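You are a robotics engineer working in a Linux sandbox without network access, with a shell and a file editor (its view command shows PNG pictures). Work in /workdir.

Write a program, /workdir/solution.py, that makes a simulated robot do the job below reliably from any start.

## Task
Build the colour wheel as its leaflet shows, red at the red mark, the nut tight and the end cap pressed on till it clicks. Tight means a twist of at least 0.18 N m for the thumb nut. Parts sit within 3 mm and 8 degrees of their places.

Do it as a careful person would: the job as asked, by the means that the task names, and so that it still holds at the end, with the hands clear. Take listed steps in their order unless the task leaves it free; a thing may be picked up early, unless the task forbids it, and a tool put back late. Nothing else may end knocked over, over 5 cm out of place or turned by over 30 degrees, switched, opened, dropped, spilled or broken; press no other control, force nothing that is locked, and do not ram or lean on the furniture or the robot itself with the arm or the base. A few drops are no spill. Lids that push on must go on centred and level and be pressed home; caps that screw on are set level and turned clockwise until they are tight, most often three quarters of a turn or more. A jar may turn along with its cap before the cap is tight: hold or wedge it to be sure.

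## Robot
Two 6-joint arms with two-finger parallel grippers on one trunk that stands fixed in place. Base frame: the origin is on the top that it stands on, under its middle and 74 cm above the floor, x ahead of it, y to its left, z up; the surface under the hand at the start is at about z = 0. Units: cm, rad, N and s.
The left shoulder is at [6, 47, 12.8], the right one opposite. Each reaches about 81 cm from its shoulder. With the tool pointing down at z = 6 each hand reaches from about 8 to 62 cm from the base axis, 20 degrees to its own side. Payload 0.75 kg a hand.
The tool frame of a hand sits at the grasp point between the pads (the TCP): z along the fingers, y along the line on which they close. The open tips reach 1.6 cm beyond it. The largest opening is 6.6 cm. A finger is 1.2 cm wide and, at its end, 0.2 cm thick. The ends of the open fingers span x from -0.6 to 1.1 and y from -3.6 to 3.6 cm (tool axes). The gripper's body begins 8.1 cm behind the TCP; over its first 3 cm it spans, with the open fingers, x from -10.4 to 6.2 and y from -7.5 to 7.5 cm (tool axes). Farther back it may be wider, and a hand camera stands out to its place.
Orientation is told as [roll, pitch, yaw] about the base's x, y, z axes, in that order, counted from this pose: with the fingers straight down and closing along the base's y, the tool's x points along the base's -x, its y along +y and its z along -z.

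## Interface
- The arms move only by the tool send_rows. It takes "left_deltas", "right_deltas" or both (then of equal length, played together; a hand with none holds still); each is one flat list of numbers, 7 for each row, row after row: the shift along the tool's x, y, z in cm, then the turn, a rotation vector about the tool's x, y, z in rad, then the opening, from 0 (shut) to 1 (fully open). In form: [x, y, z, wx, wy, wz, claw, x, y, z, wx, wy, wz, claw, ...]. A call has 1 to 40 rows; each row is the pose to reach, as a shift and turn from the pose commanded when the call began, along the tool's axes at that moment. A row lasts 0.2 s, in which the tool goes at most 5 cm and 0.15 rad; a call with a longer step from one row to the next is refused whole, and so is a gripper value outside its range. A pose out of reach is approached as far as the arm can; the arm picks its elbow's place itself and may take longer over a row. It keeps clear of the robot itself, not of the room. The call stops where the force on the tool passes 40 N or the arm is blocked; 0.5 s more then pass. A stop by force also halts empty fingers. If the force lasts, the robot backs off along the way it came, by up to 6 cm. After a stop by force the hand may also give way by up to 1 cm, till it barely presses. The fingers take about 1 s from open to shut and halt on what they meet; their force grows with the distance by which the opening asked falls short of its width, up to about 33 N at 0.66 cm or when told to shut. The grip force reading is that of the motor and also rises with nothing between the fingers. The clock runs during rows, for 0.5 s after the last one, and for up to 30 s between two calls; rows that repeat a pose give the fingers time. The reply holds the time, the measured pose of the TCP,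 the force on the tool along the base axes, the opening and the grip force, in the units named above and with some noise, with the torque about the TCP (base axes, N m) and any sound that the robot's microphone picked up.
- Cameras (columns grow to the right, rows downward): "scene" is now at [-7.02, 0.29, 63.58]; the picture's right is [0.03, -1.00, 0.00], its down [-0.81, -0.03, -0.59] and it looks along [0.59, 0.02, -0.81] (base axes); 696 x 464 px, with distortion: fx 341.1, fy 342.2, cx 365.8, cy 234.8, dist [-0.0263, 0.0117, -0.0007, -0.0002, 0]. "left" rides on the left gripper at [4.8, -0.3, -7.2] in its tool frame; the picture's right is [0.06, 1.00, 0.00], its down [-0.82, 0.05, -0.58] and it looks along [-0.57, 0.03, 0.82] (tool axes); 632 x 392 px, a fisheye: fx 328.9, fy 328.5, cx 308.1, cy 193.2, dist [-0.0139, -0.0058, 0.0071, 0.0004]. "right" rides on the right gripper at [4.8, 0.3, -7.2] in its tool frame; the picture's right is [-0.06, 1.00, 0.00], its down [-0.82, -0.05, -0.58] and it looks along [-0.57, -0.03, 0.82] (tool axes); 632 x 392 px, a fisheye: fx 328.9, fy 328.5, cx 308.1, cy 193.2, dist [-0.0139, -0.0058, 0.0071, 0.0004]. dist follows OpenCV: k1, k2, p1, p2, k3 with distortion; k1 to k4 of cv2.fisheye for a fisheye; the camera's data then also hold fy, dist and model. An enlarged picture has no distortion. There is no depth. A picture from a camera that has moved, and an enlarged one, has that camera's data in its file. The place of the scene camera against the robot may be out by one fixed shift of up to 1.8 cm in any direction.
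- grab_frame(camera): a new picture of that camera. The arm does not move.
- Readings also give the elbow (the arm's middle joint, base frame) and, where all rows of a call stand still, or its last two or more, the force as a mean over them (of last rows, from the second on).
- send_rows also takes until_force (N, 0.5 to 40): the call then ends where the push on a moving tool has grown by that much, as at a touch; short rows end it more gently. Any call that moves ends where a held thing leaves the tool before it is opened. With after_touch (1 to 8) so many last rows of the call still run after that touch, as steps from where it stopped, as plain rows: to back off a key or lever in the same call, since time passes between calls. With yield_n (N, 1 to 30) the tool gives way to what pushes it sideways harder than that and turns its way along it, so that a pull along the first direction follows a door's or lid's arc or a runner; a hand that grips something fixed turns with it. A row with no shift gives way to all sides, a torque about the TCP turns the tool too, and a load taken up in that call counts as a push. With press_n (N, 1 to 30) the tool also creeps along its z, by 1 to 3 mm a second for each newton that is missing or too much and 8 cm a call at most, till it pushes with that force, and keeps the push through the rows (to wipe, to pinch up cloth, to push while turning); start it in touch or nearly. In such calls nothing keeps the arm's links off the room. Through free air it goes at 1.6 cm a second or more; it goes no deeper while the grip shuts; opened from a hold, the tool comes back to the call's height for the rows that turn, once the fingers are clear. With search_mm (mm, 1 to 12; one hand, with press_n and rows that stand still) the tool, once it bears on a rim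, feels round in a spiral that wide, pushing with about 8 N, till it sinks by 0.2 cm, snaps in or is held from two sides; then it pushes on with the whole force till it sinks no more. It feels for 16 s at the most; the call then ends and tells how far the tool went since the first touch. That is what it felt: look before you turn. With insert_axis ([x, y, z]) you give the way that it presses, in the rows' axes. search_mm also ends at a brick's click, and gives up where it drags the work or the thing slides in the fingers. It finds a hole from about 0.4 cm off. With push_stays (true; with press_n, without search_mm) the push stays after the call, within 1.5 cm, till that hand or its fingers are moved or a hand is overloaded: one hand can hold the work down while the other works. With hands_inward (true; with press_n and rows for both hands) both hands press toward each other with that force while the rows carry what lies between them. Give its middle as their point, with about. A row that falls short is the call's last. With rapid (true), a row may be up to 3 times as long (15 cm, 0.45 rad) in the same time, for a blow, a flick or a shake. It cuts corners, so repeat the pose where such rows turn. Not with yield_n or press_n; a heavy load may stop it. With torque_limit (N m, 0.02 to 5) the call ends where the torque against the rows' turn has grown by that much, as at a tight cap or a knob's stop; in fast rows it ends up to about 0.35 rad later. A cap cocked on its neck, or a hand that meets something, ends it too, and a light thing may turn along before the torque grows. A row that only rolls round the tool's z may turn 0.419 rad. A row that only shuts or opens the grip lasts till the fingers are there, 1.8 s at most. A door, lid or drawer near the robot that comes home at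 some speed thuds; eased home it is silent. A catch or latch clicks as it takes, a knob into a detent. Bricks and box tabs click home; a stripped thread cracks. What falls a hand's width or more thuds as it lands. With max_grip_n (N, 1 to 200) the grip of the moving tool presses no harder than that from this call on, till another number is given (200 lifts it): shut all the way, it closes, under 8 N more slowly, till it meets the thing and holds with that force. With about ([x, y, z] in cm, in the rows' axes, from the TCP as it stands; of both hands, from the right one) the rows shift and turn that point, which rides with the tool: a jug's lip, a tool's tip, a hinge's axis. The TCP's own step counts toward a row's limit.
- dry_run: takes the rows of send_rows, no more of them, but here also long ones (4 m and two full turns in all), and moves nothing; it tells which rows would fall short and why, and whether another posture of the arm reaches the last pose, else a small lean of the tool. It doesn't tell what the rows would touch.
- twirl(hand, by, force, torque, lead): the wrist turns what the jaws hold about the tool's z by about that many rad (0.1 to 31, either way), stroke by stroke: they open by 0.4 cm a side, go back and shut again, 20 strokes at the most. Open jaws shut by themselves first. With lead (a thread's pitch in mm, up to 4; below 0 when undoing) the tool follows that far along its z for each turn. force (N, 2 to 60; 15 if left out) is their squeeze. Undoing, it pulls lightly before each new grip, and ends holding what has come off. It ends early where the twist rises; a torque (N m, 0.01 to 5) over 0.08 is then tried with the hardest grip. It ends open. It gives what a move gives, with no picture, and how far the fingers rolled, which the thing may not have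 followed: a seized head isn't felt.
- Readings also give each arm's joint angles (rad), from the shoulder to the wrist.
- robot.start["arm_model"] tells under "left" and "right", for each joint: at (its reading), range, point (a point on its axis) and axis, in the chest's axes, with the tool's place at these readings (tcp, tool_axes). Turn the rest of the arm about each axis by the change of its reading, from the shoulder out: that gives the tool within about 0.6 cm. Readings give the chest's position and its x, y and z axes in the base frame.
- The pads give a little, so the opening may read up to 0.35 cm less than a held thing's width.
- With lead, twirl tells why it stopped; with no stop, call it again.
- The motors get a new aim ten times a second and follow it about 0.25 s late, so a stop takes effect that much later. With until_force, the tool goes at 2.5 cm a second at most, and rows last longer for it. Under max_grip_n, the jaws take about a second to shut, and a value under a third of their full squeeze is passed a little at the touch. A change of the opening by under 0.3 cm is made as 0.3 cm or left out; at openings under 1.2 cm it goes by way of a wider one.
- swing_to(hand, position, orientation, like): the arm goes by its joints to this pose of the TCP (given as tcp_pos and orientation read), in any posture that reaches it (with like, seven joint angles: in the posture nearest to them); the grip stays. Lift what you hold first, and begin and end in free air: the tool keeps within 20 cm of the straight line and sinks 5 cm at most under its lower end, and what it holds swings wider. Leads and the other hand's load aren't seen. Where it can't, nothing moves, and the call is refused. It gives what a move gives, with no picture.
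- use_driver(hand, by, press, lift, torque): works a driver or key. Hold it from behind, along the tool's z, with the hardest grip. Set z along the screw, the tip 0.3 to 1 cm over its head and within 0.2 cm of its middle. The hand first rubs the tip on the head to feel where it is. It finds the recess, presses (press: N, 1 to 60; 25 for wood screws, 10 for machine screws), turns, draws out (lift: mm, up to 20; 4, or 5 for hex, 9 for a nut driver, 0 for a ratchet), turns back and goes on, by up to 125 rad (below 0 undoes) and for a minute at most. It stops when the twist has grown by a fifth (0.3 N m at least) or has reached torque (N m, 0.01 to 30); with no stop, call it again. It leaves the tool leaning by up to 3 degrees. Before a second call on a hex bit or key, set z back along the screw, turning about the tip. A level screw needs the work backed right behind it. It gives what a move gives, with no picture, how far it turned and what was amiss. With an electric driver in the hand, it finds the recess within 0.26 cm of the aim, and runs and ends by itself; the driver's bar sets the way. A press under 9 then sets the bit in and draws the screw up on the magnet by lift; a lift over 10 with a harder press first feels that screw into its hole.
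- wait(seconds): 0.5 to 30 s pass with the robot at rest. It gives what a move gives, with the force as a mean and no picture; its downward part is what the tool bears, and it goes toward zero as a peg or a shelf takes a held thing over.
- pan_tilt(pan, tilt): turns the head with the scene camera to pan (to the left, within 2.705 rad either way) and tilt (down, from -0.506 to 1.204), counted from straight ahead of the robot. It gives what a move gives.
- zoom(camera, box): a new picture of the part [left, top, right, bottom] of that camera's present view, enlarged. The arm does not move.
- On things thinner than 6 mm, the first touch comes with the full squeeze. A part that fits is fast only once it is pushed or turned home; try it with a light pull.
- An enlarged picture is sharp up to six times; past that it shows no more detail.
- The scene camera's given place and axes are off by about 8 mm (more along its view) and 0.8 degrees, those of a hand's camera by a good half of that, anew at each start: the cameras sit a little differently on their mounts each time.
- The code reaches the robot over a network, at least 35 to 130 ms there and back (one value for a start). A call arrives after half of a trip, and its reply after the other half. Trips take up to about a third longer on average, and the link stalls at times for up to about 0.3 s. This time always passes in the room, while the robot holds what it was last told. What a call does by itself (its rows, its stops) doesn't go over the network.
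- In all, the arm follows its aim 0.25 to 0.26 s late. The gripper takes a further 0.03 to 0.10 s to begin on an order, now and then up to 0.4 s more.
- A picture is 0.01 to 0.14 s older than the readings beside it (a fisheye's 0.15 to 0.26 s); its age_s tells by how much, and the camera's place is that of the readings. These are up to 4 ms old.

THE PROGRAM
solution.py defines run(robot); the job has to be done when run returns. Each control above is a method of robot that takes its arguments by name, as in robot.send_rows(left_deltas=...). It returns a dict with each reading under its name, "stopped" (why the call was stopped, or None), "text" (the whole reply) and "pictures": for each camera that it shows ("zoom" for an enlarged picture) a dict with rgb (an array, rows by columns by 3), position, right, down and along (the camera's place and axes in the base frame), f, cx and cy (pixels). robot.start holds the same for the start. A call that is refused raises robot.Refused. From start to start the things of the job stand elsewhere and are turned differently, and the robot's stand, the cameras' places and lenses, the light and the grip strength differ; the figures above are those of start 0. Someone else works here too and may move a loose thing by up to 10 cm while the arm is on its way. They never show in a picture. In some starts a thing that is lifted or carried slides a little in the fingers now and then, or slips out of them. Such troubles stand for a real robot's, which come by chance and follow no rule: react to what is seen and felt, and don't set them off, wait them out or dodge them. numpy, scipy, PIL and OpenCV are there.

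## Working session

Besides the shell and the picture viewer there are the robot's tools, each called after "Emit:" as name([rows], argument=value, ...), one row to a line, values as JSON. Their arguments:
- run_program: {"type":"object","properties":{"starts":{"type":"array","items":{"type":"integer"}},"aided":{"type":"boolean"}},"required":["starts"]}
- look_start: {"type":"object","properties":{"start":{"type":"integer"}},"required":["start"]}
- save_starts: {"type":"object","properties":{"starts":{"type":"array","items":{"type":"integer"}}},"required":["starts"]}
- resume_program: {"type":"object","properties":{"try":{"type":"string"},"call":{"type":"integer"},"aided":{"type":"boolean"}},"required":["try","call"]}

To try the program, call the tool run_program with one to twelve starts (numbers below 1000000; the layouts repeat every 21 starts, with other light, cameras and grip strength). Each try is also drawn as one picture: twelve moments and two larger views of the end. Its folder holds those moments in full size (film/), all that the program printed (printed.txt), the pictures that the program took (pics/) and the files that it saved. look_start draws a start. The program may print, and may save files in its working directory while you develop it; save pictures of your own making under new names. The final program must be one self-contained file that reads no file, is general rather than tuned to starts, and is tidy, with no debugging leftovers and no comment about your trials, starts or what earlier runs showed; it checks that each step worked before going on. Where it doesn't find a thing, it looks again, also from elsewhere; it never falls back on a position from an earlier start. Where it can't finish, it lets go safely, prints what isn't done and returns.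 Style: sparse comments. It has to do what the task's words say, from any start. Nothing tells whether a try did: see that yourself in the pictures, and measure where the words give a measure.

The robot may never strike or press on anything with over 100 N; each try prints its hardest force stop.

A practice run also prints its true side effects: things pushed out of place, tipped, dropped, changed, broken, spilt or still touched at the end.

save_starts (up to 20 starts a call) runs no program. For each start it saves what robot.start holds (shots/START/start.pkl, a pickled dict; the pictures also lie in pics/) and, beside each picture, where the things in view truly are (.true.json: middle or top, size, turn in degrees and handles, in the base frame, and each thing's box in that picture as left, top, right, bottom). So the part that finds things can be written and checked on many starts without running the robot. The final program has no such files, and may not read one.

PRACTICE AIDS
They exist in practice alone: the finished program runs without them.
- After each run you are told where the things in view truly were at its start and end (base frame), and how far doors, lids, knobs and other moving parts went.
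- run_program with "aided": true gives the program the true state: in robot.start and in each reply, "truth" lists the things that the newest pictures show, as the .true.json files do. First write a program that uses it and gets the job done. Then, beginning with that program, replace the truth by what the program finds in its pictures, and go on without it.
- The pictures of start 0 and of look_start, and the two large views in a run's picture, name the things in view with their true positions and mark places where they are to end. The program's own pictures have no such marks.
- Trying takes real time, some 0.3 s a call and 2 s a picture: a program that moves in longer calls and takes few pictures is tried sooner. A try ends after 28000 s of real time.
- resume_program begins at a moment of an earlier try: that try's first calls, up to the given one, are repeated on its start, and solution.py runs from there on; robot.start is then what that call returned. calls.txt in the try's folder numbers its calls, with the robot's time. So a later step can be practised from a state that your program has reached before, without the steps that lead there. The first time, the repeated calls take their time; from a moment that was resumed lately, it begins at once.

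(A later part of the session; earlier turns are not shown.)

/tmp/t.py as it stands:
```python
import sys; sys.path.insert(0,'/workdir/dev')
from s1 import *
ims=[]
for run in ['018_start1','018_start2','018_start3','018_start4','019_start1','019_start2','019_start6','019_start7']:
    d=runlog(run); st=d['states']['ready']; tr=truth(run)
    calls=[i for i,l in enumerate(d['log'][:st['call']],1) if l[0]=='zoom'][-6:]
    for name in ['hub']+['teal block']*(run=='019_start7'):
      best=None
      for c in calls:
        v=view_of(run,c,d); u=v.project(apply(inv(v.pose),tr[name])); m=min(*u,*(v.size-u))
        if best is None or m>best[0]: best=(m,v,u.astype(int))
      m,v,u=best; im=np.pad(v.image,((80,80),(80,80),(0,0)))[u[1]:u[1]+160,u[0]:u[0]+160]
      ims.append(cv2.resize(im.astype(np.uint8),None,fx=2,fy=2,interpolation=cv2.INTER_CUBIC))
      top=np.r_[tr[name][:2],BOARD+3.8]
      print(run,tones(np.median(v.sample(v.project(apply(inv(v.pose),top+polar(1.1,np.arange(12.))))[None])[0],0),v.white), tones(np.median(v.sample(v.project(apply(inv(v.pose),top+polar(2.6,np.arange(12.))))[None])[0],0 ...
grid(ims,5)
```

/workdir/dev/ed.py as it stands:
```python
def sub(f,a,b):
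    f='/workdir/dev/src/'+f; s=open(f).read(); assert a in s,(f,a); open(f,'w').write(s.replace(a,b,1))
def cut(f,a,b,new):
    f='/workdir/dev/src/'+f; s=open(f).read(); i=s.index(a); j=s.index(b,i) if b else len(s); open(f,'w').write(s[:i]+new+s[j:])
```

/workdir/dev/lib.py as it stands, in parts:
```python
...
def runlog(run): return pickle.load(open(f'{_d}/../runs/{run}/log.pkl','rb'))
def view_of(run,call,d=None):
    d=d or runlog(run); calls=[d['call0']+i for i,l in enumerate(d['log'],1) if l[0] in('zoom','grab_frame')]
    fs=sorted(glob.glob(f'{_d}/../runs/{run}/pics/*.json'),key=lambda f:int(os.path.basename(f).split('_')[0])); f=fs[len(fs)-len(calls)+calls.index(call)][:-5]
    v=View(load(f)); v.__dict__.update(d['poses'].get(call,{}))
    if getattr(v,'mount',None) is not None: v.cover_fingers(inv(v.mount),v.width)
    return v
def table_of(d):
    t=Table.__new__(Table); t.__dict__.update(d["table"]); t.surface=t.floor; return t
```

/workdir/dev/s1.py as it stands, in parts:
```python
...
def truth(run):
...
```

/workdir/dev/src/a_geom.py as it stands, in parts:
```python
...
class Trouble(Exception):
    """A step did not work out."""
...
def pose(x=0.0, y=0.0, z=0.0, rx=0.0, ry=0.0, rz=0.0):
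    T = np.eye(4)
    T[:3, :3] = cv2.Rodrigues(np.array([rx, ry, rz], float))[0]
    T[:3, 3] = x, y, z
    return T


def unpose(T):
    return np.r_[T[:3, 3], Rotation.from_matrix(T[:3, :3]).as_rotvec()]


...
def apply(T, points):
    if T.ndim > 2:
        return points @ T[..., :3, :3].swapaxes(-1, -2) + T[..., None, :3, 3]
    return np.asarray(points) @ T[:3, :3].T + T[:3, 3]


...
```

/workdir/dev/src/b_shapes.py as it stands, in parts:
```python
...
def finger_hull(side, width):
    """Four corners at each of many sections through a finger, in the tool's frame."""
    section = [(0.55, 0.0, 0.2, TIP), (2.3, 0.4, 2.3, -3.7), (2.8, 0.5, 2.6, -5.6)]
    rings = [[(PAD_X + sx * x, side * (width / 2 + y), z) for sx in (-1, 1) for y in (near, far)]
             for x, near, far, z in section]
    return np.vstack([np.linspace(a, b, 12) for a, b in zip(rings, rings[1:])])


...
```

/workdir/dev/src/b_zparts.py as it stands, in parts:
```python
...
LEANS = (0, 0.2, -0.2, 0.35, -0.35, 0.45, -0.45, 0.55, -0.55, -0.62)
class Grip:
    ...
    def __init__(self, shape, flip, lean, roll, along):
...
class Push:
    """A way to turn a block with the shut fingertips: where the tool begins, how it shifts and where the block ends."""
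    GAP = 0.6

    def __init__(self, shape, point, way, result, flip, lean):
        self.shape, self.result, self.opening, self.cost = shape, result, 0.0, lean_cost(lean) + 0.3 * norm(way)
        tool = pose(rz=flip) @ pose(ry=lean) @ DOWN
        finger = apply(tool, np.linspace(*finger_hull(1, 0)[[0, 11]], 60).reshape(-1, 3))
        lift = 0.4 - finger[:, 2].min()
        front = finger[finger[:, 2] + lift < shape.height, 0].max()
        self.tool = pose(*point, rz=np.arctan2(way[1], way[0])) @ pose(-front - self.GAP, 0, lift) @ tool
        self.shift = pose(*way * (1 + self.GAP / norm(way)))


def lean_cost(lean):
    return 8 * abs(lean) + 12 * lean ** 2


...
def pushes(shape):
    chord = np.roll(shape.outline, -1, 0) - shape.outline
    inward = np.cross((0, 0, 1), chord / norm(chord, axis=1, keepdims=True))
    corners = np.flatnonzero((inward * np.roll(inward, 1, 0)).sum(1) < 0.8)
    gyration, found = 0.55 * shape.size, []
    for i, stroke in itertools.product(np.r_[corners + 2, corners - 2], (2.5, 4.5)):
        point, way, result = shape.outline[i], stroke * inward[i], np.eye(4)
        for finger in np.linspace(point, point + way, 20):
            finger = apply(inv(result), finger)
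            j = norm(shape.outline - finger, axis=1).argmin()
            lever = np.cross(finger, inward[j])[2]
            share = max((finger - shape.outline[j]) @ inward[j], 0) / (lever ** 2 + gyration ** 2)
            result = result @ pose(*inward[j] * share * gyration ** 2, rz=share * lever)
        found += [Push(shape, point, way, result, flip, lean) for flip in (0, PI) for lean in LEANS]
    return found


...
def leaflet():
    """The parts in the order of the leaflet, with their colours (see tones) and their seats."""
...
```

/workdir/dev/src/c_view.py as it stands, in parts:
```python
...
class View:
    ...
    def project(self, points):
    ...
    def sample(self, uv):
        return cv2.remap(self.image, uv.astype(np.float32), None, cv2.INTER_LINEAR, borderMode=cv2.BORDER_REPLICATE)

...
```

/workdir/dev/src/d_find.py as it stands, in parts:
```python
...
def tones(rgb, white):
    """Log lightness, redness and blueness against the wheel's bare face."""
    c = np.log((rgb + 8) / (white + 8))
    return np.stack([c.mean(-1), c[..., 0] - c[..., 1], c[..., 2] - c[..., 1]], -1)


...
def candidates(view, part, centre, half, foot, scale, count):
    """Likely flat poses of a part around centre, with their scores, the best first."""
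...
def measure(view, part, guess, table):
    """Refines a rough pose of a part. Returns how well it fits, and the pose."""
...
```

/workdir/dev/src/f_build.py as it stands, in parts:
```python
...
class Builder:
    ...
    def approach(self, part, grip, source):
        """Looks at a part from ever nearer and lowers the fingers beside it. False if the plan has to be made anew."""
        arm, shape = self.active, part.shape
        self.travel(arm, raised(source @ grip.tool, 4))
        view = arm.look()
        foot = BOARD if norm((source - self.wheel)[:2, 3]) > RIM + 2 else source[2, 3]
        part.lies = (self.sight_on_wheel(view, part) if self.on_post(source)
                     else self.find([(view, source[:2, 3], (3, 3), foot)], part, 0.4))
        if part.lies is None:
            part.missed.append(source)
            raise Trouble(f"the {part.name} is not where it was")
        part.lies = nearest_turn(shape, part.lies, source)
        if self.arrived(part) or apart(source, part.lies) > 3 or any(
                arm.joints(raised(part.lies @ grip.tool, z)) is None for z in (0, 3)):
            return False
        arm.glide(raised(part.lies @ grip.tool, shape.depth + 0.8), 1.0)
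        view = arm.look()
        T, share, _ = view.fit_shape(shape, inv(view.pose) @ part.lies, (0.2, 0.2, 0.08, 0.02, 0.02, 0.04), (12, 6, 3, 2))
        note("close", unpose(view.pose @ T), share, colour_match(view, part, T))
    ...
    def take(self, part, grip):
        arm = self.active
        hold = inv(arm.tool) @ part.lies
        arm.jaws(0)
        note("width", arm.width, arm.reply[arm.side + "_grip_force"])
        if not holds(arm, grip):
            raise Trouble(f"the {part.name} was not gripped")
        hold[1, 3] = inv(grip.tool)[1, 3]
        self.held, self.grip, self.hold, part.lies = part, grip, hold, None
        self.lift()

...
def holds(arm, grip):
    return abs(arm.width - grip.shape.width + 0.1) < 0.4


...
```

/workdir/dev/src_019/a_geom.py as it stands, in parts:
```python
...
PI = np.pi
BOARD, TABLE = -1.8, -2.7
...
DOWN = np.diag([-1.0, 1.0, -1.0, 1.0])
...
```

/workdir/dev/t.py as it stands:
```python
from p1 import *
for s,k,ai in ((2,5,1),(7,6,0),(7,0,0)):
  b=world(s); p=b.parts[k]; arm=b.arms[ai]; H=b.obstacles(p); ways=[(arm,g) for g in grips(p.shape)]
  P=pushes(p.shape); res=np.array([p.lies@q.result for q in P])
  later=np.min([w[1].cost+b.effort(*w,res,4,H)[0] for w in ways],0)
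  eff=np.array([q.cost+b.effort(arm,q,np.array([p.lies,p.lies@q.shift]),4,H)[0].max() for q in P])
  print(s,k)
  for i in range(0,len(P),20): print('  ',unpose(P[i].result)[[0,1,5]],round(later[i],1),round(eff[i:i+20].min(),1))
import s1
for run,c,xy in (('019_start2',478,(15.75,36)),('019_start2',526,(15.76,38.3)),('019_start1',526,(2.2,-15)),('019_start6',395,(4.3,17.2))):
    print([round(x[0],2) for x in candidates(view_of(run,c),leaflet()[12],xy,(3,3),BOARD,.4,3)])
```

```bash
cd /workdir/dev; export OMP_NUM_THREADS=1 OPENBLAS_NUM_THREADS=1; cat > e.py <<'E'
from ed import *
cut('b_zparts.py','    def __init__(self, shape, point, way','        self.shift','''    def __init__(self, shape, point, way, result, yaw, lean):
        self.shape, self.result, self.opening, self.cost = shape, result, 0.0, lean_cost(lean) + 0.3 * norm(way)
        tool = pose(rz=yaw) @ pose(ry=lean) @ DOWN
        tips = np.vstack([np.linspace(*finger_hull(side, 0)[[0, 11]], 60).reshape(-1, 3) for side in (-1, 1)])
        x, y, z = apply(tool, tips).T
        low, inner = z < z.min() + shape.height - 0.7, np.sign(np.cross(point, way)[2])
        back = pose(-x[low].max() - self.GAP, -inner * (inner * y[low]).max(), 0.4 - z.min())
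        self.tool = pose(*point, rz=np.arctan2(way[1], way[0])) @ back @ tool
''')
sub('b_zparts.py','GAP = 0.6','GAP = 0.9')
sub('b_zparts.py','np.r_[corners + 2, corners - 2], (2.5, 4.5)','np.r_[corners + 3, corners - 3], (2.5, 4.0)')
sub('b_zparts.py','result, flip, lean) for flip in (0, PI) for lean in LEANS]','result, yaw, lean) for yaw in np.arange(4) * PI / 2 for lean in LEANS]')
E
python e.py; sed -i 's/len(P),20/len(P),40/; s/i+20/i+40/' t.py; python t.py | head -17;  (python p1.py 2 6 7 10 > /tmp/p1a.txt &  python p1.py 15 17 1 14 > /tmp/p1b.txt; wait); cat /tmp/p1a.txt /tmp/p1b.txt | cut -c1-330
```

```text
2 5
   [-0.65  -1.082 -0.585] inf 11.5
   [-1.156 -1.447 -0.874] inf 15.9
   [ 1.692  0.208 -0.519] 21.1 inf
   [ 2.589 -0.002 -0.775] 15.5 inf
   [ 0.121  1.513 -0.544] inf inf
   [ 0.395  2.116 -0.834] 15.8 inf
   [-2.06   1.174 -0.234] inf inf
   [-3.142  2.046 -0.363] inf inf
   [-1.692  0.208  0.519] 23.1 11.9
   [-2.589 -0.002  0.775] 18.5 12.4
   [ 0.69  -1.098  0.58 ] inf inf
   [ 1.24  -1.473  0.872] 23.3 inf
   [2.06  1.174 0.234] inf inf
   [3.142 2.046 0.363] inf inf
   [-0.057  1.454  0.555] 18.6 inf
   [-0.28   2.017  0.841] 11.4 inf
2 15 [ 20.5  53.5 -47.   37.5]  [yellow 24 l 26R ->-8,13] [blue 48 l 32P ->-29,36] [blue 30 l 32R ->-6,31] [purple 10 r 20] [white 16 l 0 ->-8,13] [pointer 16 r 6R ->-2,-26]
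6 12 [ 20.5  53.5 -47.   35. ]  [yellow 20 l 6R ->-8,13] [blue 18 r 20 ->-8,-26] [purple 28 r 15R ->-4,-26] [white 16 l 0 ->-8,13]
7 13 [ 20.5  53.5 -46.5  37.5]  [red 28 r 21R ->-8,-26] [yellow 15 l 0 ->-8,13] [purple 34 r 33R ->-8,-26] [white 16 l 0 ->-8,13]
10 7 [ 20.5  53.5 -47.   37.5]  [red 9 r 11] [yellow 15 l 0 ->-8,13] [blue 26 l 15R ->-4,31] [white 16 l 0 ->-8,13]
15 13 [ 20.5  53.5 -47.   37.5]  [yellow 15 l 0 ->-8,13] [blue 20 l 20R ->-6,31] [purple 29 r 26R ->-6,-26] [white 16 l 0 ->-8,13]
17 4 [ 20.5  53.5 -47.   37.5]  [red 21 r 10R ->-6,-26] [yellow 15 l 0 ->-8,13] [white 16 l 0 ->-8,13] [pointer 29 l 26R ->-4,31]
1 7 [ 20.5  53.5 -47.   37. ]  [red 20 r 10R ->-6,-26] [yellow 16 l 0 ->-8,13] [green 15 l 0 ->-8,13] [blue 19 l 20R ->-2,31] [white 16 l 0 ->-8,13]
14 4 [ 20.5  53.5 -47.   37.5]  [red 21 r 21R ->-8,-26] [yellow 15 l 0 ->-8,13] [blue 20 l 6R ->-8,31] [white 16 l 0 ->-8,13]
```

```bash
cd /workdir/dev; export OMP_NUM_THREADS=1 OPENBLAS_NUM_THREADS=1; cat > e.py <<'E'
from ed import *
F='f_build.py'
sub(F,'foot)], part, 0.4))','foot)], part, 0.48))')
sub(F,'''        if not holds(arm, grip):
            raise Trouble(f"the {part.name} was not gripped")''','''        if not holds(arm, grip):
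            part.lies = None
            raise Trouble(f"the {part.name} was not gripped")''')
sub(F,'''        if part.lies is None:
            raise Trouble(f"the {part.name} was not found")''','''        if part.lies is None:
            part.missed = []
            raise Trouble(f"the {part.name} was not found")''')
E
python e.py; cat > t.py <<'E'
from s1 import *
run='019_start7'; d=runlog(run); st=d['states']['ready']; calls=[i for i,l in enumerate(d['log'][:st['call']],1) if l[0]=='zoom'][-6:]
v=view_of(run,calls[3],d); p=leaflet()[4]; table=table_of(d)
for sc,T in candidates(v,p,(9,-31),(14,17),BOARD,.4,3):
    print(sc,unpose(T))
    for s2,T2 in candidates(v,p,T[:2,3],(1,1),BOARD,.16,1):
        print('  ',s2,unpose(T2))
        for f in (0,PI):
            fit,T3=measure(v,p,T2@pose(rz=f),table); print('     ',fit,unpose(T3))
print(truth(run)['teal block'], v.white)
print(tones(v.sample(v.project(apply(inv(v.pose),np.array([[[1.3,-24,-.3],[2,-22,-.3],[2,-26,-.3]]])))),v.white))
E
python t.py; grep -h "follow\|calib" ../runs/019_start7/notes.txt
```

```text
0.972364068031311 [  1.054 -23.946  -1.8     0.      0.      1.709]
   1.1589258909225464 [  1.388 -23.932  -1.8     0.      0.     -1.499]
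      0.9983636497629633 [  1.51  -23.998  -1.813   0.011  -0.011  -1.43 ]
      0.3631914768074754 [  1.391 -24.001  -1.8    -0.001  -0.008   1.598]
0.6671366095542908 [  0.654 -21.946  -1.8     0.      0.     -1.157]
   0.6825962066650391 [  0.988 -22.572  -1.8     0.      0.     -1.157]
      0.532360179912967 [  1.11  -22.488  -1.784   0.016  -0.004  -1.216]
      0.3458472642948819 [  1.088 -22.577  -1.799   0.     -0.006   1.977]
0.5742484927177429 [  0.254 -25.946  -1.8     0.      0.      0.427]
   0.7329620122909546 [  0.108 -24.972  -1.8     0.      0.      2.563]
      0.3138271994483905 [  0.124 -24.873  -1.818   0.004   0.003   2.545]
      0.2516070785534178 [  0.17  -24.905  -1.797   0.001   0.001  -0.6  ]
[  1.3 -24.   -1. ] [151.993 146.684 130.797]
[[[-0.705 -0.994  0.079]
  [-0.672 -1.009  0.088]
  [-0.755 -1.09   0.081]]]
#17 calib right [0.54 0.58 0.65 0.74 0.44 0.52] [33.31 -5.1   2.82 -0.   -0.   -0.01] [ 0.   -0.08 -0.05 -1.66 -1.99 -0.47] [-0.27  0.22  0.03 -0.   -0.01  0.  ] 3
#30 calib left [0.7  0.37 1.03 0.63 0.43 0.95] [31.4  -4.33  2.82 -0.    0.    0.01] [-0.    0.06  0.25 -1.22  3.19  0.01] [-0.26 -0.   -0.02 -0.01 -0.01 -0.  ] 3
```

```bash
cd /workdir/dev; wc -l src/*; cat build.sh; cat x1.py; cat dev.py
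```

```text
   93 src/a_geom.py
  126 src/b_shapes.py
   95 src/b_zparts.py
  158 src/c_view.py
  125 src/d_find.py
   52 src/d_table.py
  259 src/e_arm.py
  716 src/f_build.py
 1624 total
#!/bin/bash
# usage: build.sh [experiment.py]
cd /workdir/dev
python - "$@" <<'P'
import glob,sys
s='\n\n'.join(open(f).read().rstrip('\n')+'\n' for f in sorted(glob.glob('src/*.py')))
if len(sys.argv)>1: s+=open('dev.py').read()+open(sys.argv[1]).read()
else: s=''.join(l for l in s.splitlines(True) if not l.lstrip().startswith('note('))
compile(s,'s','exec'); open('../solution.py','w').write(s)
P
def run(robot):
    b = Builder(Rec(robot))
    try:
        b.prepare()
        check(b, "ready")
        for i in range(17):
            b.assemble(b.parts[i]); check(b, i)
        b.park(b.active)
    except Exception:
        traceback.print_exc(file=NOTES)
    dump(b); NOTES.flush()


# ---- dev only
import pickle, time, traceback, os
np.set_printoptions(suppress=True, precision=2, linewidth=200)
LOG = []
NOTES = open("notes.txt", "w")
def note(*a):
    a = [np.r_[x[:3], np.degrees(x[3:])] if isinstance(x, np.ndarray) and x.shape == (6,) and a[0] != "calib" else round(float(x), 2) if isinstance(x, (float, np.floating)) else x for x in a]
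    print(f"#{CALL0 + len(LOG)}", *a, file=NOTES, flush=True)
CALL0 = 0
class Rec:
    def __init__(s, r): s.r = r; s.start = r.start; s.Refused = r.Refused
    def __getattr__(s, n):
        def f(**k):
            r = getattr(s.r, n)(**k)
            LOG.append((n, k, {a: b for a, b in r.items() if a != "pictures"}))
            if r.get("stopped"): note("STOP", r["stopped"])
            for l in r["text"].splitlines():
                if not l.startswith(("t:", "left", "right", "chest", "head", "every row", "stopped in")) and n not in ("zoom", "grab_frame"): note("TEXT", l)
            return r
        return f
VIEWS = []
def _wrap(name):
    old = getattr(View, name)
    def f(self, *a, **k):
        r = old(self, *a, **k)
        VIEWS.append((getattr(self, "call", -1), name, r, [x for x in a if isinstance(x, np.ndarray)], next((n for n, s in SHAPES.items() if s is a[0]), None)))
        return r
    setattr(View, name, f)
SHAPES = {n: globals()[n] for n in "COLOUR_BLOCK SHADE_BLOCK HUB POINTER COLLAR NUT CAP".split()}
_wrap("fit_shape"); _wrap("fit_wheel")
_init = View.__init__
def _vi(self, p): _init(self, p); self.call = CALL0 + len(LOG)
View.__init__ = _vi
POSES = {}
def _keep(cls, name):
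    old = getattr(cls, name)
    def f(self, *a, **k):
        v = old(self, *a, **k)
        POSES[v.call] = {n: getattr(v, n, None) for n in ("pose", "mount", "white")}; POSES[v.call]["width"] = getattr(self, "width", None)
        return v
    setattr(cls, name, f)
_keep(Arm, "look"); _keep(Builder, "close_up"); _keep(Builder, "overview")
def state(b):
    return dict(call=CALL0 + len(LOG), b={k: v for k, v in b.__dict__.items() if k not in ("robot", "arms", "parts", "placed", "table", "active", "lens", "held", "grip")},
                lens={k: v for k, v in b.lens.__dict__.items() if k not in ("image", "levels")},
                arms=[{k: v for k, v in a.__dict__.items() if k != "robot"} for a in b.arms], lies=[p.lies for p in b.parts],
                placed=[b.parts.index(p) for p in b.placed], active=b.arms.index(b.active) if b.active else None)
STATES = {}
def check(b, tag):
    STATES[tag] = pickle.loads(pickle.dumps(state(b))); note("CHECKPOINT", tag)
def restore(robot, run, tag):
    global CALL0
    d = pickle.load(open(f"/workdir/runs/{run}/log.pkl", "rb")); s = d["states"][tag]; CALL0 = s["call"]
    b = Builder.__new__(Builder); b.__dict__.update(s["b"]); b.robot = robot; b.arms = []
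    for x in s["arms"]:
        a = Arm.__new__(Arm); a.__dict__.update(x); a.setbacks = []; a.snapped = False; a.robot = robot; b.arms.append(a)
    b.parts = leaflet(); b.held = b.grip = b.aim = None; b.wheel_lost = False
    for p, l in zip(b.parts, s["lies"]): p.lies = l
    b.placed = [b.parts[i] for i in s["placed"]]; b.active = None if s["active"] is None else b.arms[s["active"]]
    b.table = Table.__new__(Table); b.table.__dict__.update(d["table"]); b.lens = View.__new__(View); b.lens.__dict__.update(s["lens"])
    return b
def dump(b):
    pickle.dump(dict(log=LOG, views=VIEWS, poses=POSES, states=STATES, table=b.table.__dict__ if b and b.table else None, call0=CALL0), open("log.pkl", "wb"))
```

```bash
cd /workdir/dev; cat src/a_geom.py src/b_shapes.py src/b_zparts.py src/c_view.py
```

```text
"""Builds the colour wheel. Lengths are in cm, angles in rad.

The working frame is the wheel's: origin at the foot of the post, x toward the red mark, z up.
"""
import functools
import itertools
import time

import cv2
import numpy as np
from numpy.linalg import inv, norm
from scipy.ndimage import gaussian_filter1d, maximum_filter1d
from scipy.optimize import least_squares
from scipy.sparse.csgraph import dijkstra
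from scipy.spatial.transform import Rotation

PI = np.pi
BOARD, TABLE = -1.8, -2.7
RIM, POST_TOP, POST_RADIUS, PEG_TOP, CAP_TOP = 10.72, 8.3, 0.4, 1.0, 1.5
TIP, PAD_X, FULL_OPEN = 1.6, 0.3, 6.6
DOWN = np.diag([-1.0, 1.0, -1.0, 1.0])


class Trouble(Exception):
    """A step did not work out."""


# ---------------------------------------------------------------- geometry

def pose(x=0.0, y=0.0, z=0.0, rx=0.0, ry=0.0, rz=0.0):
    T = np.eye(4)
    T[:3, :3] = cv2.Rodrigues(np.array([rx, ry, rz], float))[0]
    T[:3, 3] = x, y, z
    return T


def unpose(T):
    return np.r_[T[:3, 3], Rotation.from_matrix(T[:3, :3]).as_rotvec()]


def frame(axes, origin):
    T = np.eye(4)
    T[:3, :3] = Rotation.from_matrix(np.array(axes, float).T).as_matrix()
    T[:3, 3] = origin
    return T


def apply(T, points):
    if T.ndim > 2:
        return points @ T[..., :3, :3].swapaxes(-1, -2) + T[..., None, :3, 3]
    return np.asarray(points) @ T[:3, :3].T + T[:3, 3]


def polar(r, angle, z=0.0):
    r, angle, z = np.broadcast_arrays(r, angle, z)
    return np.stack([r * np.cos(angle), r * np.sin(angle), z], -1).astype(float)


def yaw_of(T):
    return np.arctan2(T[1, 0] - T[0, 1], T[0, 0] + T[1, 1])


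def tilt_of(T):
    return np.arccos(np.clip(T[2, 2], -1, 1))


def wrap(angle):
    return (angle + PI) % (2 * PI) - PI


def apart(A, B, axes=3):
    """How far poses are apart, with their turn counted as a length."""
    return norm((A - B)[..., :axes, 3], axis=-1) + 4 * norm((A - B)[..., :3, :3], axis=(-2, -1))


def raised(T, height):
    return pose(z=height) @ T


def at_height(T, z):
    return raised(T, z - T[2, 3])


def line(a, b, spacing):
    count = max(2, round(norm(np.subtract(b, a)) / spacing))
    return np.linspace(a, b, count + 1)[:-1]


def arc(radius, start, end, spacing):
    count = max(12, round(abs(end - start) * radius / spacing))
    return polar(radius, np.linspace(start, end, count + 1)[:-1])


# ---------------------------------------------------------------- shapes

STEP, LINE, DOUBLE_LINE = 0, 1, 2


def edges(points, tangents, kind=STEP, level=0.0, weight=1.0):
    """Rows of x, y, z, tangent, kind, the level above which things hide the edge, and weight."""
    rows = np.empty((len(points), 9))
    rows[:, :3], rows[:, 3:6], rows[:, 6:] = points, tangents, (kind, level, weight)
    return rows


def ring(radius, count, centre=(0, 0, 0), **more):
    angle = np.arange(count) * 2 * PI / count
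    return edges(polar(radius, angle) + centre, polar(1, angle + PI / 2), **more)


def moved(T, rows):
    return np.c_[apply(T, rows[:, :3]), rows[:, 3:6] @ T[:3, :3].T, rows[:, 6:]]


class Shape:
    """An outline with round holes, extruded from z = foot to z = height and gripped across y."""

    def __init__(self, outline, height, width, depth, holes=(), bore=0.0, foot=0.0, spin=0.0):
        self.outline, self.height, self.width, self.depth, self.foot = outline, height, width, depth, foot
        self.holes = np.array([(x, y, height) for x, y in holes]).reshape(-1, 3)
        self.bore, self.spin, self.faint = bore, spin, 0.05
        self.size = norm(outline, axis=1).max()
        self.turns = np.array([pose(rz=a) for a in np.arange(0, 2 * PI - 0.01, spin or PI / 12)])

    def edges(self, view, T, level=1.0, weight=1.0):
        """The edges that a camera sees when the shape lies at T in its frame."""
        eye = inv(T)[:3, 3]
        chord = np.roll(self.outline, -1, 0) - self.outline
        along = chord / norm(chord, axis=1, keepdims=True)
        middle = self.outline + chord / 2
        facing = ((eye - middle) * np.cross(along, (0, 0, 1))).sum(1) > 0
        top, foot = middle + (0, 0, self.height), middle + (0, 0, self.foot)
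        uv, normal = view.normals(T, top, along)
        apart = abs(((view.project(apply(T, foot)) - uv) * normal).sum(1)) > 5
        rows = [edges(top, along, STEP, level, weight)[~facing | apart],
                edges(foot, along, STEP, level - 0.5, weight)[facing]]
        convex = np.cross(np.roll(along, 1, 0), along)[:, 2] > 0
        for corner in self.outline[convex & (facing != np.roll(facing, 1))]:
            side = line((0, 0, self.foot), (0, 0, self.height), 0.25)[1:]
            rows.append(edges(corner + side, (0, 0, 1), STEP, level, weight))
        rows += [ring(self.bore, 16, hole, level=level, weight=weight) for hole in self.holes]
        return np.vstack(rows)


def sector(inner, outer, half, height, depth, hole, gap):
    """A block of a ring; its y axis points away from the wheel's middle."""
    a, b = half - gap / outer, half - gap / inner
    outline = np.vstack([arc(outer, -a, a, 0.25), line(polar(outer, a), polar(inner, b), 0.25),
                         arc(inner, b, -b, 0.25), line(polar(inner, -b), polar(outer, -a), 0.25)])
    radius = (inner + outer) / 2
    shape = Shape(apply(pose(y=-radius, rz=PI / 2), outline), height, outer - inner, depth,
                  [(side * hole[1], hole[0] - radius) for side in (-1, 1)], 0.34, spin=2 * PI)
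    shape.radius = radius
    return shape


def disc(radius, height, depth=0.0, bore=0.0, foot=0.0):
    outline = polar(radius, np.arange(48) * 2 * PI / 48)
    return Shape(outline, height, 2 * radius, depth, [(0, 0)] if bore else [], bore, foot)


def needle(half, shoulder, width, height, depth, bore):
    corners = [(half, 0, 0), (shoulder, width / 2, 0), (-shoulder, width / 2, 0)]
    corners = np.vstack([corners, np.negative(corners)])
    outline = np.vstack([line(a, b, 0.3) for a, b in zip(corners, np.roll(corners, -1, 0))])
    return Shape(outline, height, width, depth, [(0, 0)], bore, spin=PI)


COLOUR_BLOCK = sector(5.5, 9.39, PI / 8, 1.5, 1.15, (7.265, 1.6), 0.07)
SHADE_BLOCK = sector(2.23, 5.29, PI / 4, 2.7, 1.0, (3.48, 1.4), 0.07)
HUB = disc(1.75, 3.8, 1.0, 0.45)
HUB.faint = 0.025
POINTER = needle(7.8, 5.8, 1.8, 0.8, 0.62, 0.45)
COLLAR = disc(1.1, 0.8, 0.62, 0.45)
NUT = disc(1.5, 1.4, 1.0, 0.425, foot=0.5)
CAP = disc(0.745, 1.15, 0.8)
WHEEL = disc(RIM, PEG_TOP)
POST = disc(POST_RADIUS, POST_TOP - 0.1)


def wheel_print():
    rows = [ring(2.19, 24, kind=LINE), ring(5.32, 60, kind=DOUBLE_LINE), ring(9.3, 100, kind=LINE), ring(RIM, 100)]
    for count, inner, outer in ((8, 5.7, 9.1), (4, 2.5, 5.1)):
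        for angle in (np.arange(count) + 0.5) * 2 * PI / count:
            rows.append(edges(line(polar(inner, angle), polar(outer, angle), 0.3), polar(1, angle), LINE))
    for angle in (-MARK, MARK):
        rows.append(edges(line(polar(9.6, angle), polar(10.6, angle), 0.15), polar(1, angle)))
    return np.vstack(rows)


def finger_hull(side, width):
    """Four corners at each of many sections through a finger, in the tool's frame."""
    section = [(0.55, 0.0, 0.2, TIP), (2.3, 0.4, 2.3, -3.7), (2.8, 0.5, 2.6, -5.6)]
    rings = [[(PAD_X + sx * x, side * (width / 2 + y), z) for sx in (-1, 1) for y in (near, far)]
             for x, near, far, z in section]
    return np.vstack([np.linspace(a, b, 12) for a, b in zip(rings, rings[1:])])


def finger_edges(width):
    rows = []
    for side in (-1, 1):
        corner = np.array([-0.18, side * width / 2, TIP])
        for way in ((0.9, 0, 0), (-0.8, side * 0.215, -2.5)):
            rows.append(edges(np.linspace(corner, corner + way, 14)[1:], way / norm(way)))
    return np.vstack(rows)


def gripper_body():
    """Points on the outside of the gripper's body and its camera, in the tool's frame."""
    boxes = [((-10.4, -7.5, -11.1), (6.2, 7.5, -8.1)), ((2.5, -2.5, -9.0), (7.5, 2.5, -6.3))]
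    return np.array([point for low, high in boxes for point in itertools.product(
        *(np.linspace(a, b, int((b - a) / 2) + 2) for a, b in zip(low, high)))])


MARK = np.radians(21.0)
PRINT = wheel_print()
BODY = gripper_body()


# ---------------------------------------------------------------- parts and grips

LEANS = (0, 0.2, -0.2, 0.35, -0.35, 0.45, -0.45, 0.55, -0.55, -0.62)


class Grip:
    """A way to hold a shape: the tool's pose in the shape's frame.

    The rough ones only serve to bring a part from an awkward place to a better one.
    """

    def __init__(self, shape, flip, lean, roll, along):
        self.shape, self.opening = shape, shape.width + 1.2
        self.cost = lean_cost(lean) + 40 * abs(roll) + 8 * abs(along)
        self.rough = any((roll, along, abs(lean) > 0.4))
        self.unfit = 15 * (lean != 0 and shape is SHADE_BLOCK)
        depth = shape.depth - abs(roll) * shape.width / 2
        beyond = (depth / 2 - 0.5 * abs(np.sin(lean))) / np.cos(lean)
        at = pose(y=-shape.radius) @ pose(rz=along) @ pose(y=shape.radius) if along else np.eye(4)
        self.tool = (at @ pose(z=shape.height - depth / 2, rz=flip) @ pose(rx=roll) @ pose(ry=lean) @ DOWN
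                     @ pose(-PAD_X, 0, beyond - TIP))


class Push:
    """A way to turn a block with the shut fingertips: where the tool begins, how it shifts and where the block ends."""
    GAP = 0.9

    def __init__(self, shape, point, way, result, yaw, lean):
        self.shape, self.result, self.opening, self.cost = shape, result, 0.0, lean_cost(lean) + 0.3 * norm(way)
        tool = pose(rz=yaw) @ pose(ry=lean) @ DOWN
        tips = np.vstack([np.linspace(*finger_hull(side, 0)[[0, 11]], 60).reshape(-1, 3) for side in (-1, 1)])
        x, y, z = apply(tool, tips).T
        low, inner = z < z.min() + shape.height - 0.7, np.sign(np.cross(point, way)[2])
        back = pose(-x[low].max() - self.GAP, -inner * (inner * y[low]).max(), 0.4 - z.min())
        self.tool = pose(*point, rz=np.arctan2(way[1], way[0])) @ back @ tool
        self.shift = pose(*way * (1 + self.GAP / norm(way)))


def lean_cost(lean):
    return 8 * abs(lean) + 12 * lean ** 2


@functools.cache
def grips(shape):
    flips = (0, PI) if shape.spin > PI else (0,)
    alongs = (0, 0.22, -0.22) if shape is COLOUR_BLOCK else (0,)
    rolls = [roll for roll in (0, 0.1, -0.1, 0.18, -0.18) if abs(roll) * shape.width < shape.depth - 0.4]
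    return [Grip(shape, *how) for how in itertools.product(flips, LEANS, rolls, alongs)]


@functools.cache
def pushes(shape):
    chord = np.roll(shape.outline, -1, 0) - shape.outline
    inward = np.cross((0, 0, 1), chord / norm(chord, axis=1, keepdims=True))
    corners = np.flatnonzero((inward * np.roll(inward, 1, 0)).sum(1) < 0.8)
    gyration, found = 0.55 * shape.size, []
    for i, stroke in itertools.product(np.r_[corners + 3, corners - 3], (2.5, 4.0)):
        point, way, result = shape.outline[i], stroke * inward[i], np.eye(4)
        for finger in np.linspace(point, point + way, 20):
            finger = apply(inv(result), finger)
            j = norm(shape.outline - finger, axis=1).argmin()
            lever = np.cross(finger, inward[j])[2]
            share = max((finger - shape.outline[j]) @ inward[j], 0) / (lever ** 2 + gyration ** 2)
            result = result @ pose(*inward[j] * share * gyration ** 2, rz=share * lever)
        found += [Push(shape, point, way, result, yaw, lean) for yaw in np.arange(4) * PI / 2 for lean in LEANS]
    return found


class Part:
    def __init__(self, name, shape, colour, seat):
        self.name, self.shape, self.colour, self.seat = name, shape, colour, seat
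        self.top = seat[2, 3] + shape.height
        self.lies, self.missed = None, []


def leaflet():
    """The parts in the order of the leaflet, with their colours (see tones) and their seats."""
    colours = dict(red=(-0.69, 0.86, 0.04), orange=(-0.74, 0.53, -0.87), yellow=(-0.2, 0.1, -0.85),
                   green=(-0.52, -0.46, -0.54), teal=(-0.67, -0.96, 0.07), blue=(-0.47, -0.31, 0.58),
                   purple=(-0.72, 0.39, 0.8), pink=(-0.03, 0.52, 0.37))
    shades = dict(white=(0.22, -0.03, 0.07), grey=(-0.49, -0.04, 0.07), black=(-1.05, -0.01, 0.08),
                  brown=(-0.86, 0.31, -0.21))
    parts = []
    for shape, names in ((COLOUR_BLOCK, colours), (SHADE_BLOCK, shades)):
        for k, (name, colour) in enumerate(names.items()):
            seat = pose(rz=-2 * PI * k / len(names)) @ pose(shape.radius, rz=-PI / 2)
            parts.append(Part(name + " block", shape, colour, seat))
    z = 0.0
    for name, shape, colour in (("hub", HUB, (-0.2, 0.15, -0.24)), ("pointer", POINTER, (-1.08, -0.02, 0.06)),
                                ("collar", COLLAR, (-0.3, 0.0, 0.03)), ("thumb nut", NUT, (-0.82, 0.21, -0.9))):
        parts.append(Part(name, shape, colour, pose(z=z)))
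        z += shape.height
    return parts + [Part("end cap", CAP, (-1.2, -0.01, 0.06), pose(z=POST_TOP + 0.5 - CAP_TOP))]


# ---------------------------------------------------------------- pictures

HIDDEN = 250.0


class View:
    """A picture with its lens, and a map of what covers what."""

    def __init__(self, picture):
        self.image = picture["rgb"].astype(np.float32)
        self.size = np.array(self.image.shape[1::-1])
        self.f = np.array([picture["f"], picture.get("fy", picture["f"])])
        self.centre = np.array([picture["cx"], picture["cy"]])
        self.model, self.k = picture.get("model"), picture.get("dist")
        self.stated = frame([picture["right"], picture["down"], picture["along"]], picture["position"])
        self.levels = np.zeros(self.image.shape[:2], np.float32)
        self.shadow = 0.6 if self.model == "fisheye" else 0.2

    def project(self, points):
        xy, z, k = points[..., :2], points[..., 2:], self.k
        if self.model == "fisheye":
            r = norm(xy, axis=-1, keepdims=True) + 1e-9
            t = np.minimum(np.arctan2(r, z), 1.5)
            xy = xy / r * t * np.polyval([k[3], k[2], k[1], k[0], 1], t * t)
        else:
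            xy = np.clip(xy / np.maximum(z, 0.1), -20, 20)
            if self.model:
                r2 = np.minimum((xy * xy).sum(-1, keepdims=True), 3)
                p = np.array([k[3], k[2]])
                xy = xy * (np.polyval([k[4], k[1], k[0], 1], r2) + 2 * (xy @ p)[..., None]) + r2 * p
        return xy * self.f + self.centre

    def normals(self, T, points, tangents):
        uv = self.project(apply(T, points))
        along = self.project(apply(T, points + 0.01 * tangents)) - uv
        return uv, along[:, ::-1] * (1, -1) / (norm(along, axis=1, keepdims=True) + 1e-12)

    def sample(self, uv):
        return cv2.remap(self.image, uv.astype(np.float32), None, cv2.INTER_LINEAR, borderMode=cv2.BORDER_REPLICATE)

    @staticmethod
    def level_at(levels, uv):
        return cv2.remap(levels, uv.astype(np.float32), None, cv2.INTER_NEAREST, borderValue=HIDDEN)

    def paint(self, levels, points, level, margin=0):
        corners = np.rint(self.project(points) * 8).astype(np.int32)
        cv2.fillPoly(levels, [corners], level, shift=3)
        if margin:
            cv2.polylines(levels, [corners], True, level, 2 * margin, shift=3)

    def cover(self, shape, T, level, levels=None, margin=0):
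        levels = self.levels if levels is None else levels
        for z in np.linspace(shape.foot, shape.height, int(4 + 20 * shape.height / shape.size ** 1.5)):
            self.paint(levels, apply(T, shape.outline + (0, 0, z)), level - 0.5, margin)
        self.paint(levels, apply(T, shape.outline + (0, 0, shape.height)), level)

    def cover_fingers(self, tool, width):
        for side in (-1, 1):
            hull = self.project(apply(tool, finger_hull(side, width)))
            for a, b in zip(hull, hull[1:]):
                corners = cv2.convexHull(np.rint(np.vstack([a, b])).astype(np.int32))
                cv2.fillPoly(self.levels, [corners], HIDDEN)
                cv2.polylines(self.levels, [corners], True, HIDDEN, int(self.f[0] / 70))

    def top_view(self, T, centre, half, z, scale):
        """The plane at height z around centre, x along the rows and y along the columns."""
        x, y = (np.arange(-h, h + 1e-6, scale) + c for c, h in zip(centre, half))
        grid = np.stack(np.broadcast_arrays(x[:, None], y[None], z), -1)
        uv = self.project(apply(T, grid))
        return grid, self.sample(uv), self.level_at(self.levels, uv) == 0

    def responses(self, T, rows, span, levels):
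        """How much each edge shows at each half pixel across it."""
        uv, normal = self.normals(T, rows[:, :3], rows[:, 3:6])
        across = uv[:, None] + np.arange(-span - 4, span + 4.1, 0.5)[:, None] * normal[:, None]
        along = normal[:, None, ::-1] * (1, -1)
        strip = sum(self.sample(across + k * along) for k in (-1, 0, 1))
        strip /= strip.mean((1, 2), keepdims=True) + 60

        def at(k):
            return strip[:, 8 + k:strip.shape[1] - 8 + k]

        def dip(half, inner):
            floor = sum(at(k) for k in range(-inner, inner + 1)) / (2 * inner + 1)
            return 2 * (np.minimum(at(half), at(-half)) - floor).min(-1)

        kind = rows[:, 6:7]
        response = np.where(kind == STEP, norm(at(2) - at(-2), axis=-1), np.where(kind == LINE, dip(6, 1), dip(8, 4)))
        hidden = self.level_at(levels, across) > rows[:, 7:8]
        hidden = maximum_filter1d(hidden, 7, axis=1)[:, 8:-8]
        return uv, normal, np.where(hidden, 0, np.maximum(response, 0)), ~hidden[:, 2 * span]

    def jacobian(self, T, rows, uv, normal):
        shifted = [self.project(apply(T @ pose(*e), rows[:, :3])) for e in np.eye(6) * 1e-4]
        return ((np.array(shifted) - uv) * normal).sum(-1).T / 1e-4

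    def fit(self, T, model, sigma, spans, faint=0.05):
        """Refines the pose T of a model in the camera's frame; sigma tells how far off it may be.

        Wide spans are searched at random, narrow ones by least squares. Returns the pose,
        the share of the visible edges that were found, and their number.
        """
        prior, sure = T, np.diag(1 / np.square(sigma))
        random = np.random.default_rng(0)
        for span in spans:
            rows, levels = model(T)
            uv, normal, response, visible = self.responses(T, rows, span, levels)
            if visible.sum() < 10:
                return T, 0.0, 0
            J = self.jacobian(T, rows, uv, normal)
            away = unpose(inv(prior) @ T)
            step = np.zeros(6)
            if span > 6:
                score = np.clip(response / (4 * faint), 0, 1) * rows[:, 8:9]
                spread = np.linalg.cholesky(inv(J[visible].T @ J[visible] * 9 / span ** 2 / visible.sum() + sure))
                for scale in (0.7, 0.45, 0.3, 0.18, 0.1):
                    blur = max(1.0, span * scale * 0.3)
                    soft = gaussian_filter1d(maximum_filter1d(score, int(2 * blur) | 1, axis=1), blur, axis=1)
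                    tries = step + random.normal(size=(600, 6)) @ spread.T * scale
                    column = np.clip(np.rint((tries @ J.T + span) * 2).astype(int), 0, 4 * span)
                    total = soft[np.arange(len(J)), column].sum(1) - 0.5 * (np.square(tries + away) @ sure).sum(1)
                    step = tries[np.argsort(-total)[:6]].mean(0)
            else:
                offsets = np.arange(-span, span + 0.1, 0.5)
                peaks = np.where(response[:, 1:-1] >= np.maximum(response[:, 2:], response[:, :-2]), response[:, 1:-1], 0)
                j = 1 + np.argmax(peaks * np.exp(-0.5 * (offsets[1:-1] / span) ** 2), 1)
                i = np.arange(len(J))
                a, b, c = response[i, j - 1], response[i, j], response[i, j + 1]
                found = offsets[j] + np.clip(0.25 * (a - c) / np.minimum(a - 2 * b + c, -1e-6), -0.3, 0.3)
                strength = np.clip((peaks[i, j - 1] - faint) / (2 * faint), 0, 1) * visible * (np.minimum(a, c) > 0)
                for _ in range(6):
                    w = rows[:, 8] * strength / (1 + ((found - J @ step) * 5 / span) ** 2)
                    step = np.linalg.solve(J.T @ (J * w[:, None]) + sure, J.T @ (w * found) - sure @ away)
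            T = T @ pose(*step)
        good = ((strength > 0) & (abs(found - J @ step) < 1.0)).sum()
        return T, good / visible.sum(), good

    def fit_shape(self, shape, T, sigma, spans):
        def model(T):
            levels = np.zeros_like(self.levels)
            self.paint(levels, apply(T, shape.outline + (0, 0, shape.height)), 1.0)
            levels = cv2.erode(levels, np.ones((5, 5), np.uint8))
            return shape.edges(self, T), np.maximum(levels, self.levels)
        return self.fit(T, model, sigma, spans, shape.faint)

    def fit_wheel(self, T, placed, sigma, spans):
        def model(T):
            levels, rows = np.zeros_like(self.levels), [PRINT]
            for shape, seat in sorted(placed, key=lambda item: item[0].height + item[1][2, 3]):
                level = 10 * (shape.height + seat[2, 3])
                self.cover(shape, T @ seat, level, levels)
                if len(shape.holes) == 2:
                    rows.append(moved(seat, shape.edges(self, T @ seat, level, 0.3)[::2]))
            self.cover(POST, T, 10 * POST_TOP, levels)
            return np.vstack(rows), np.maximum(levels, self.levels)
        return self.fit(T, model, sigma, spans)
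```

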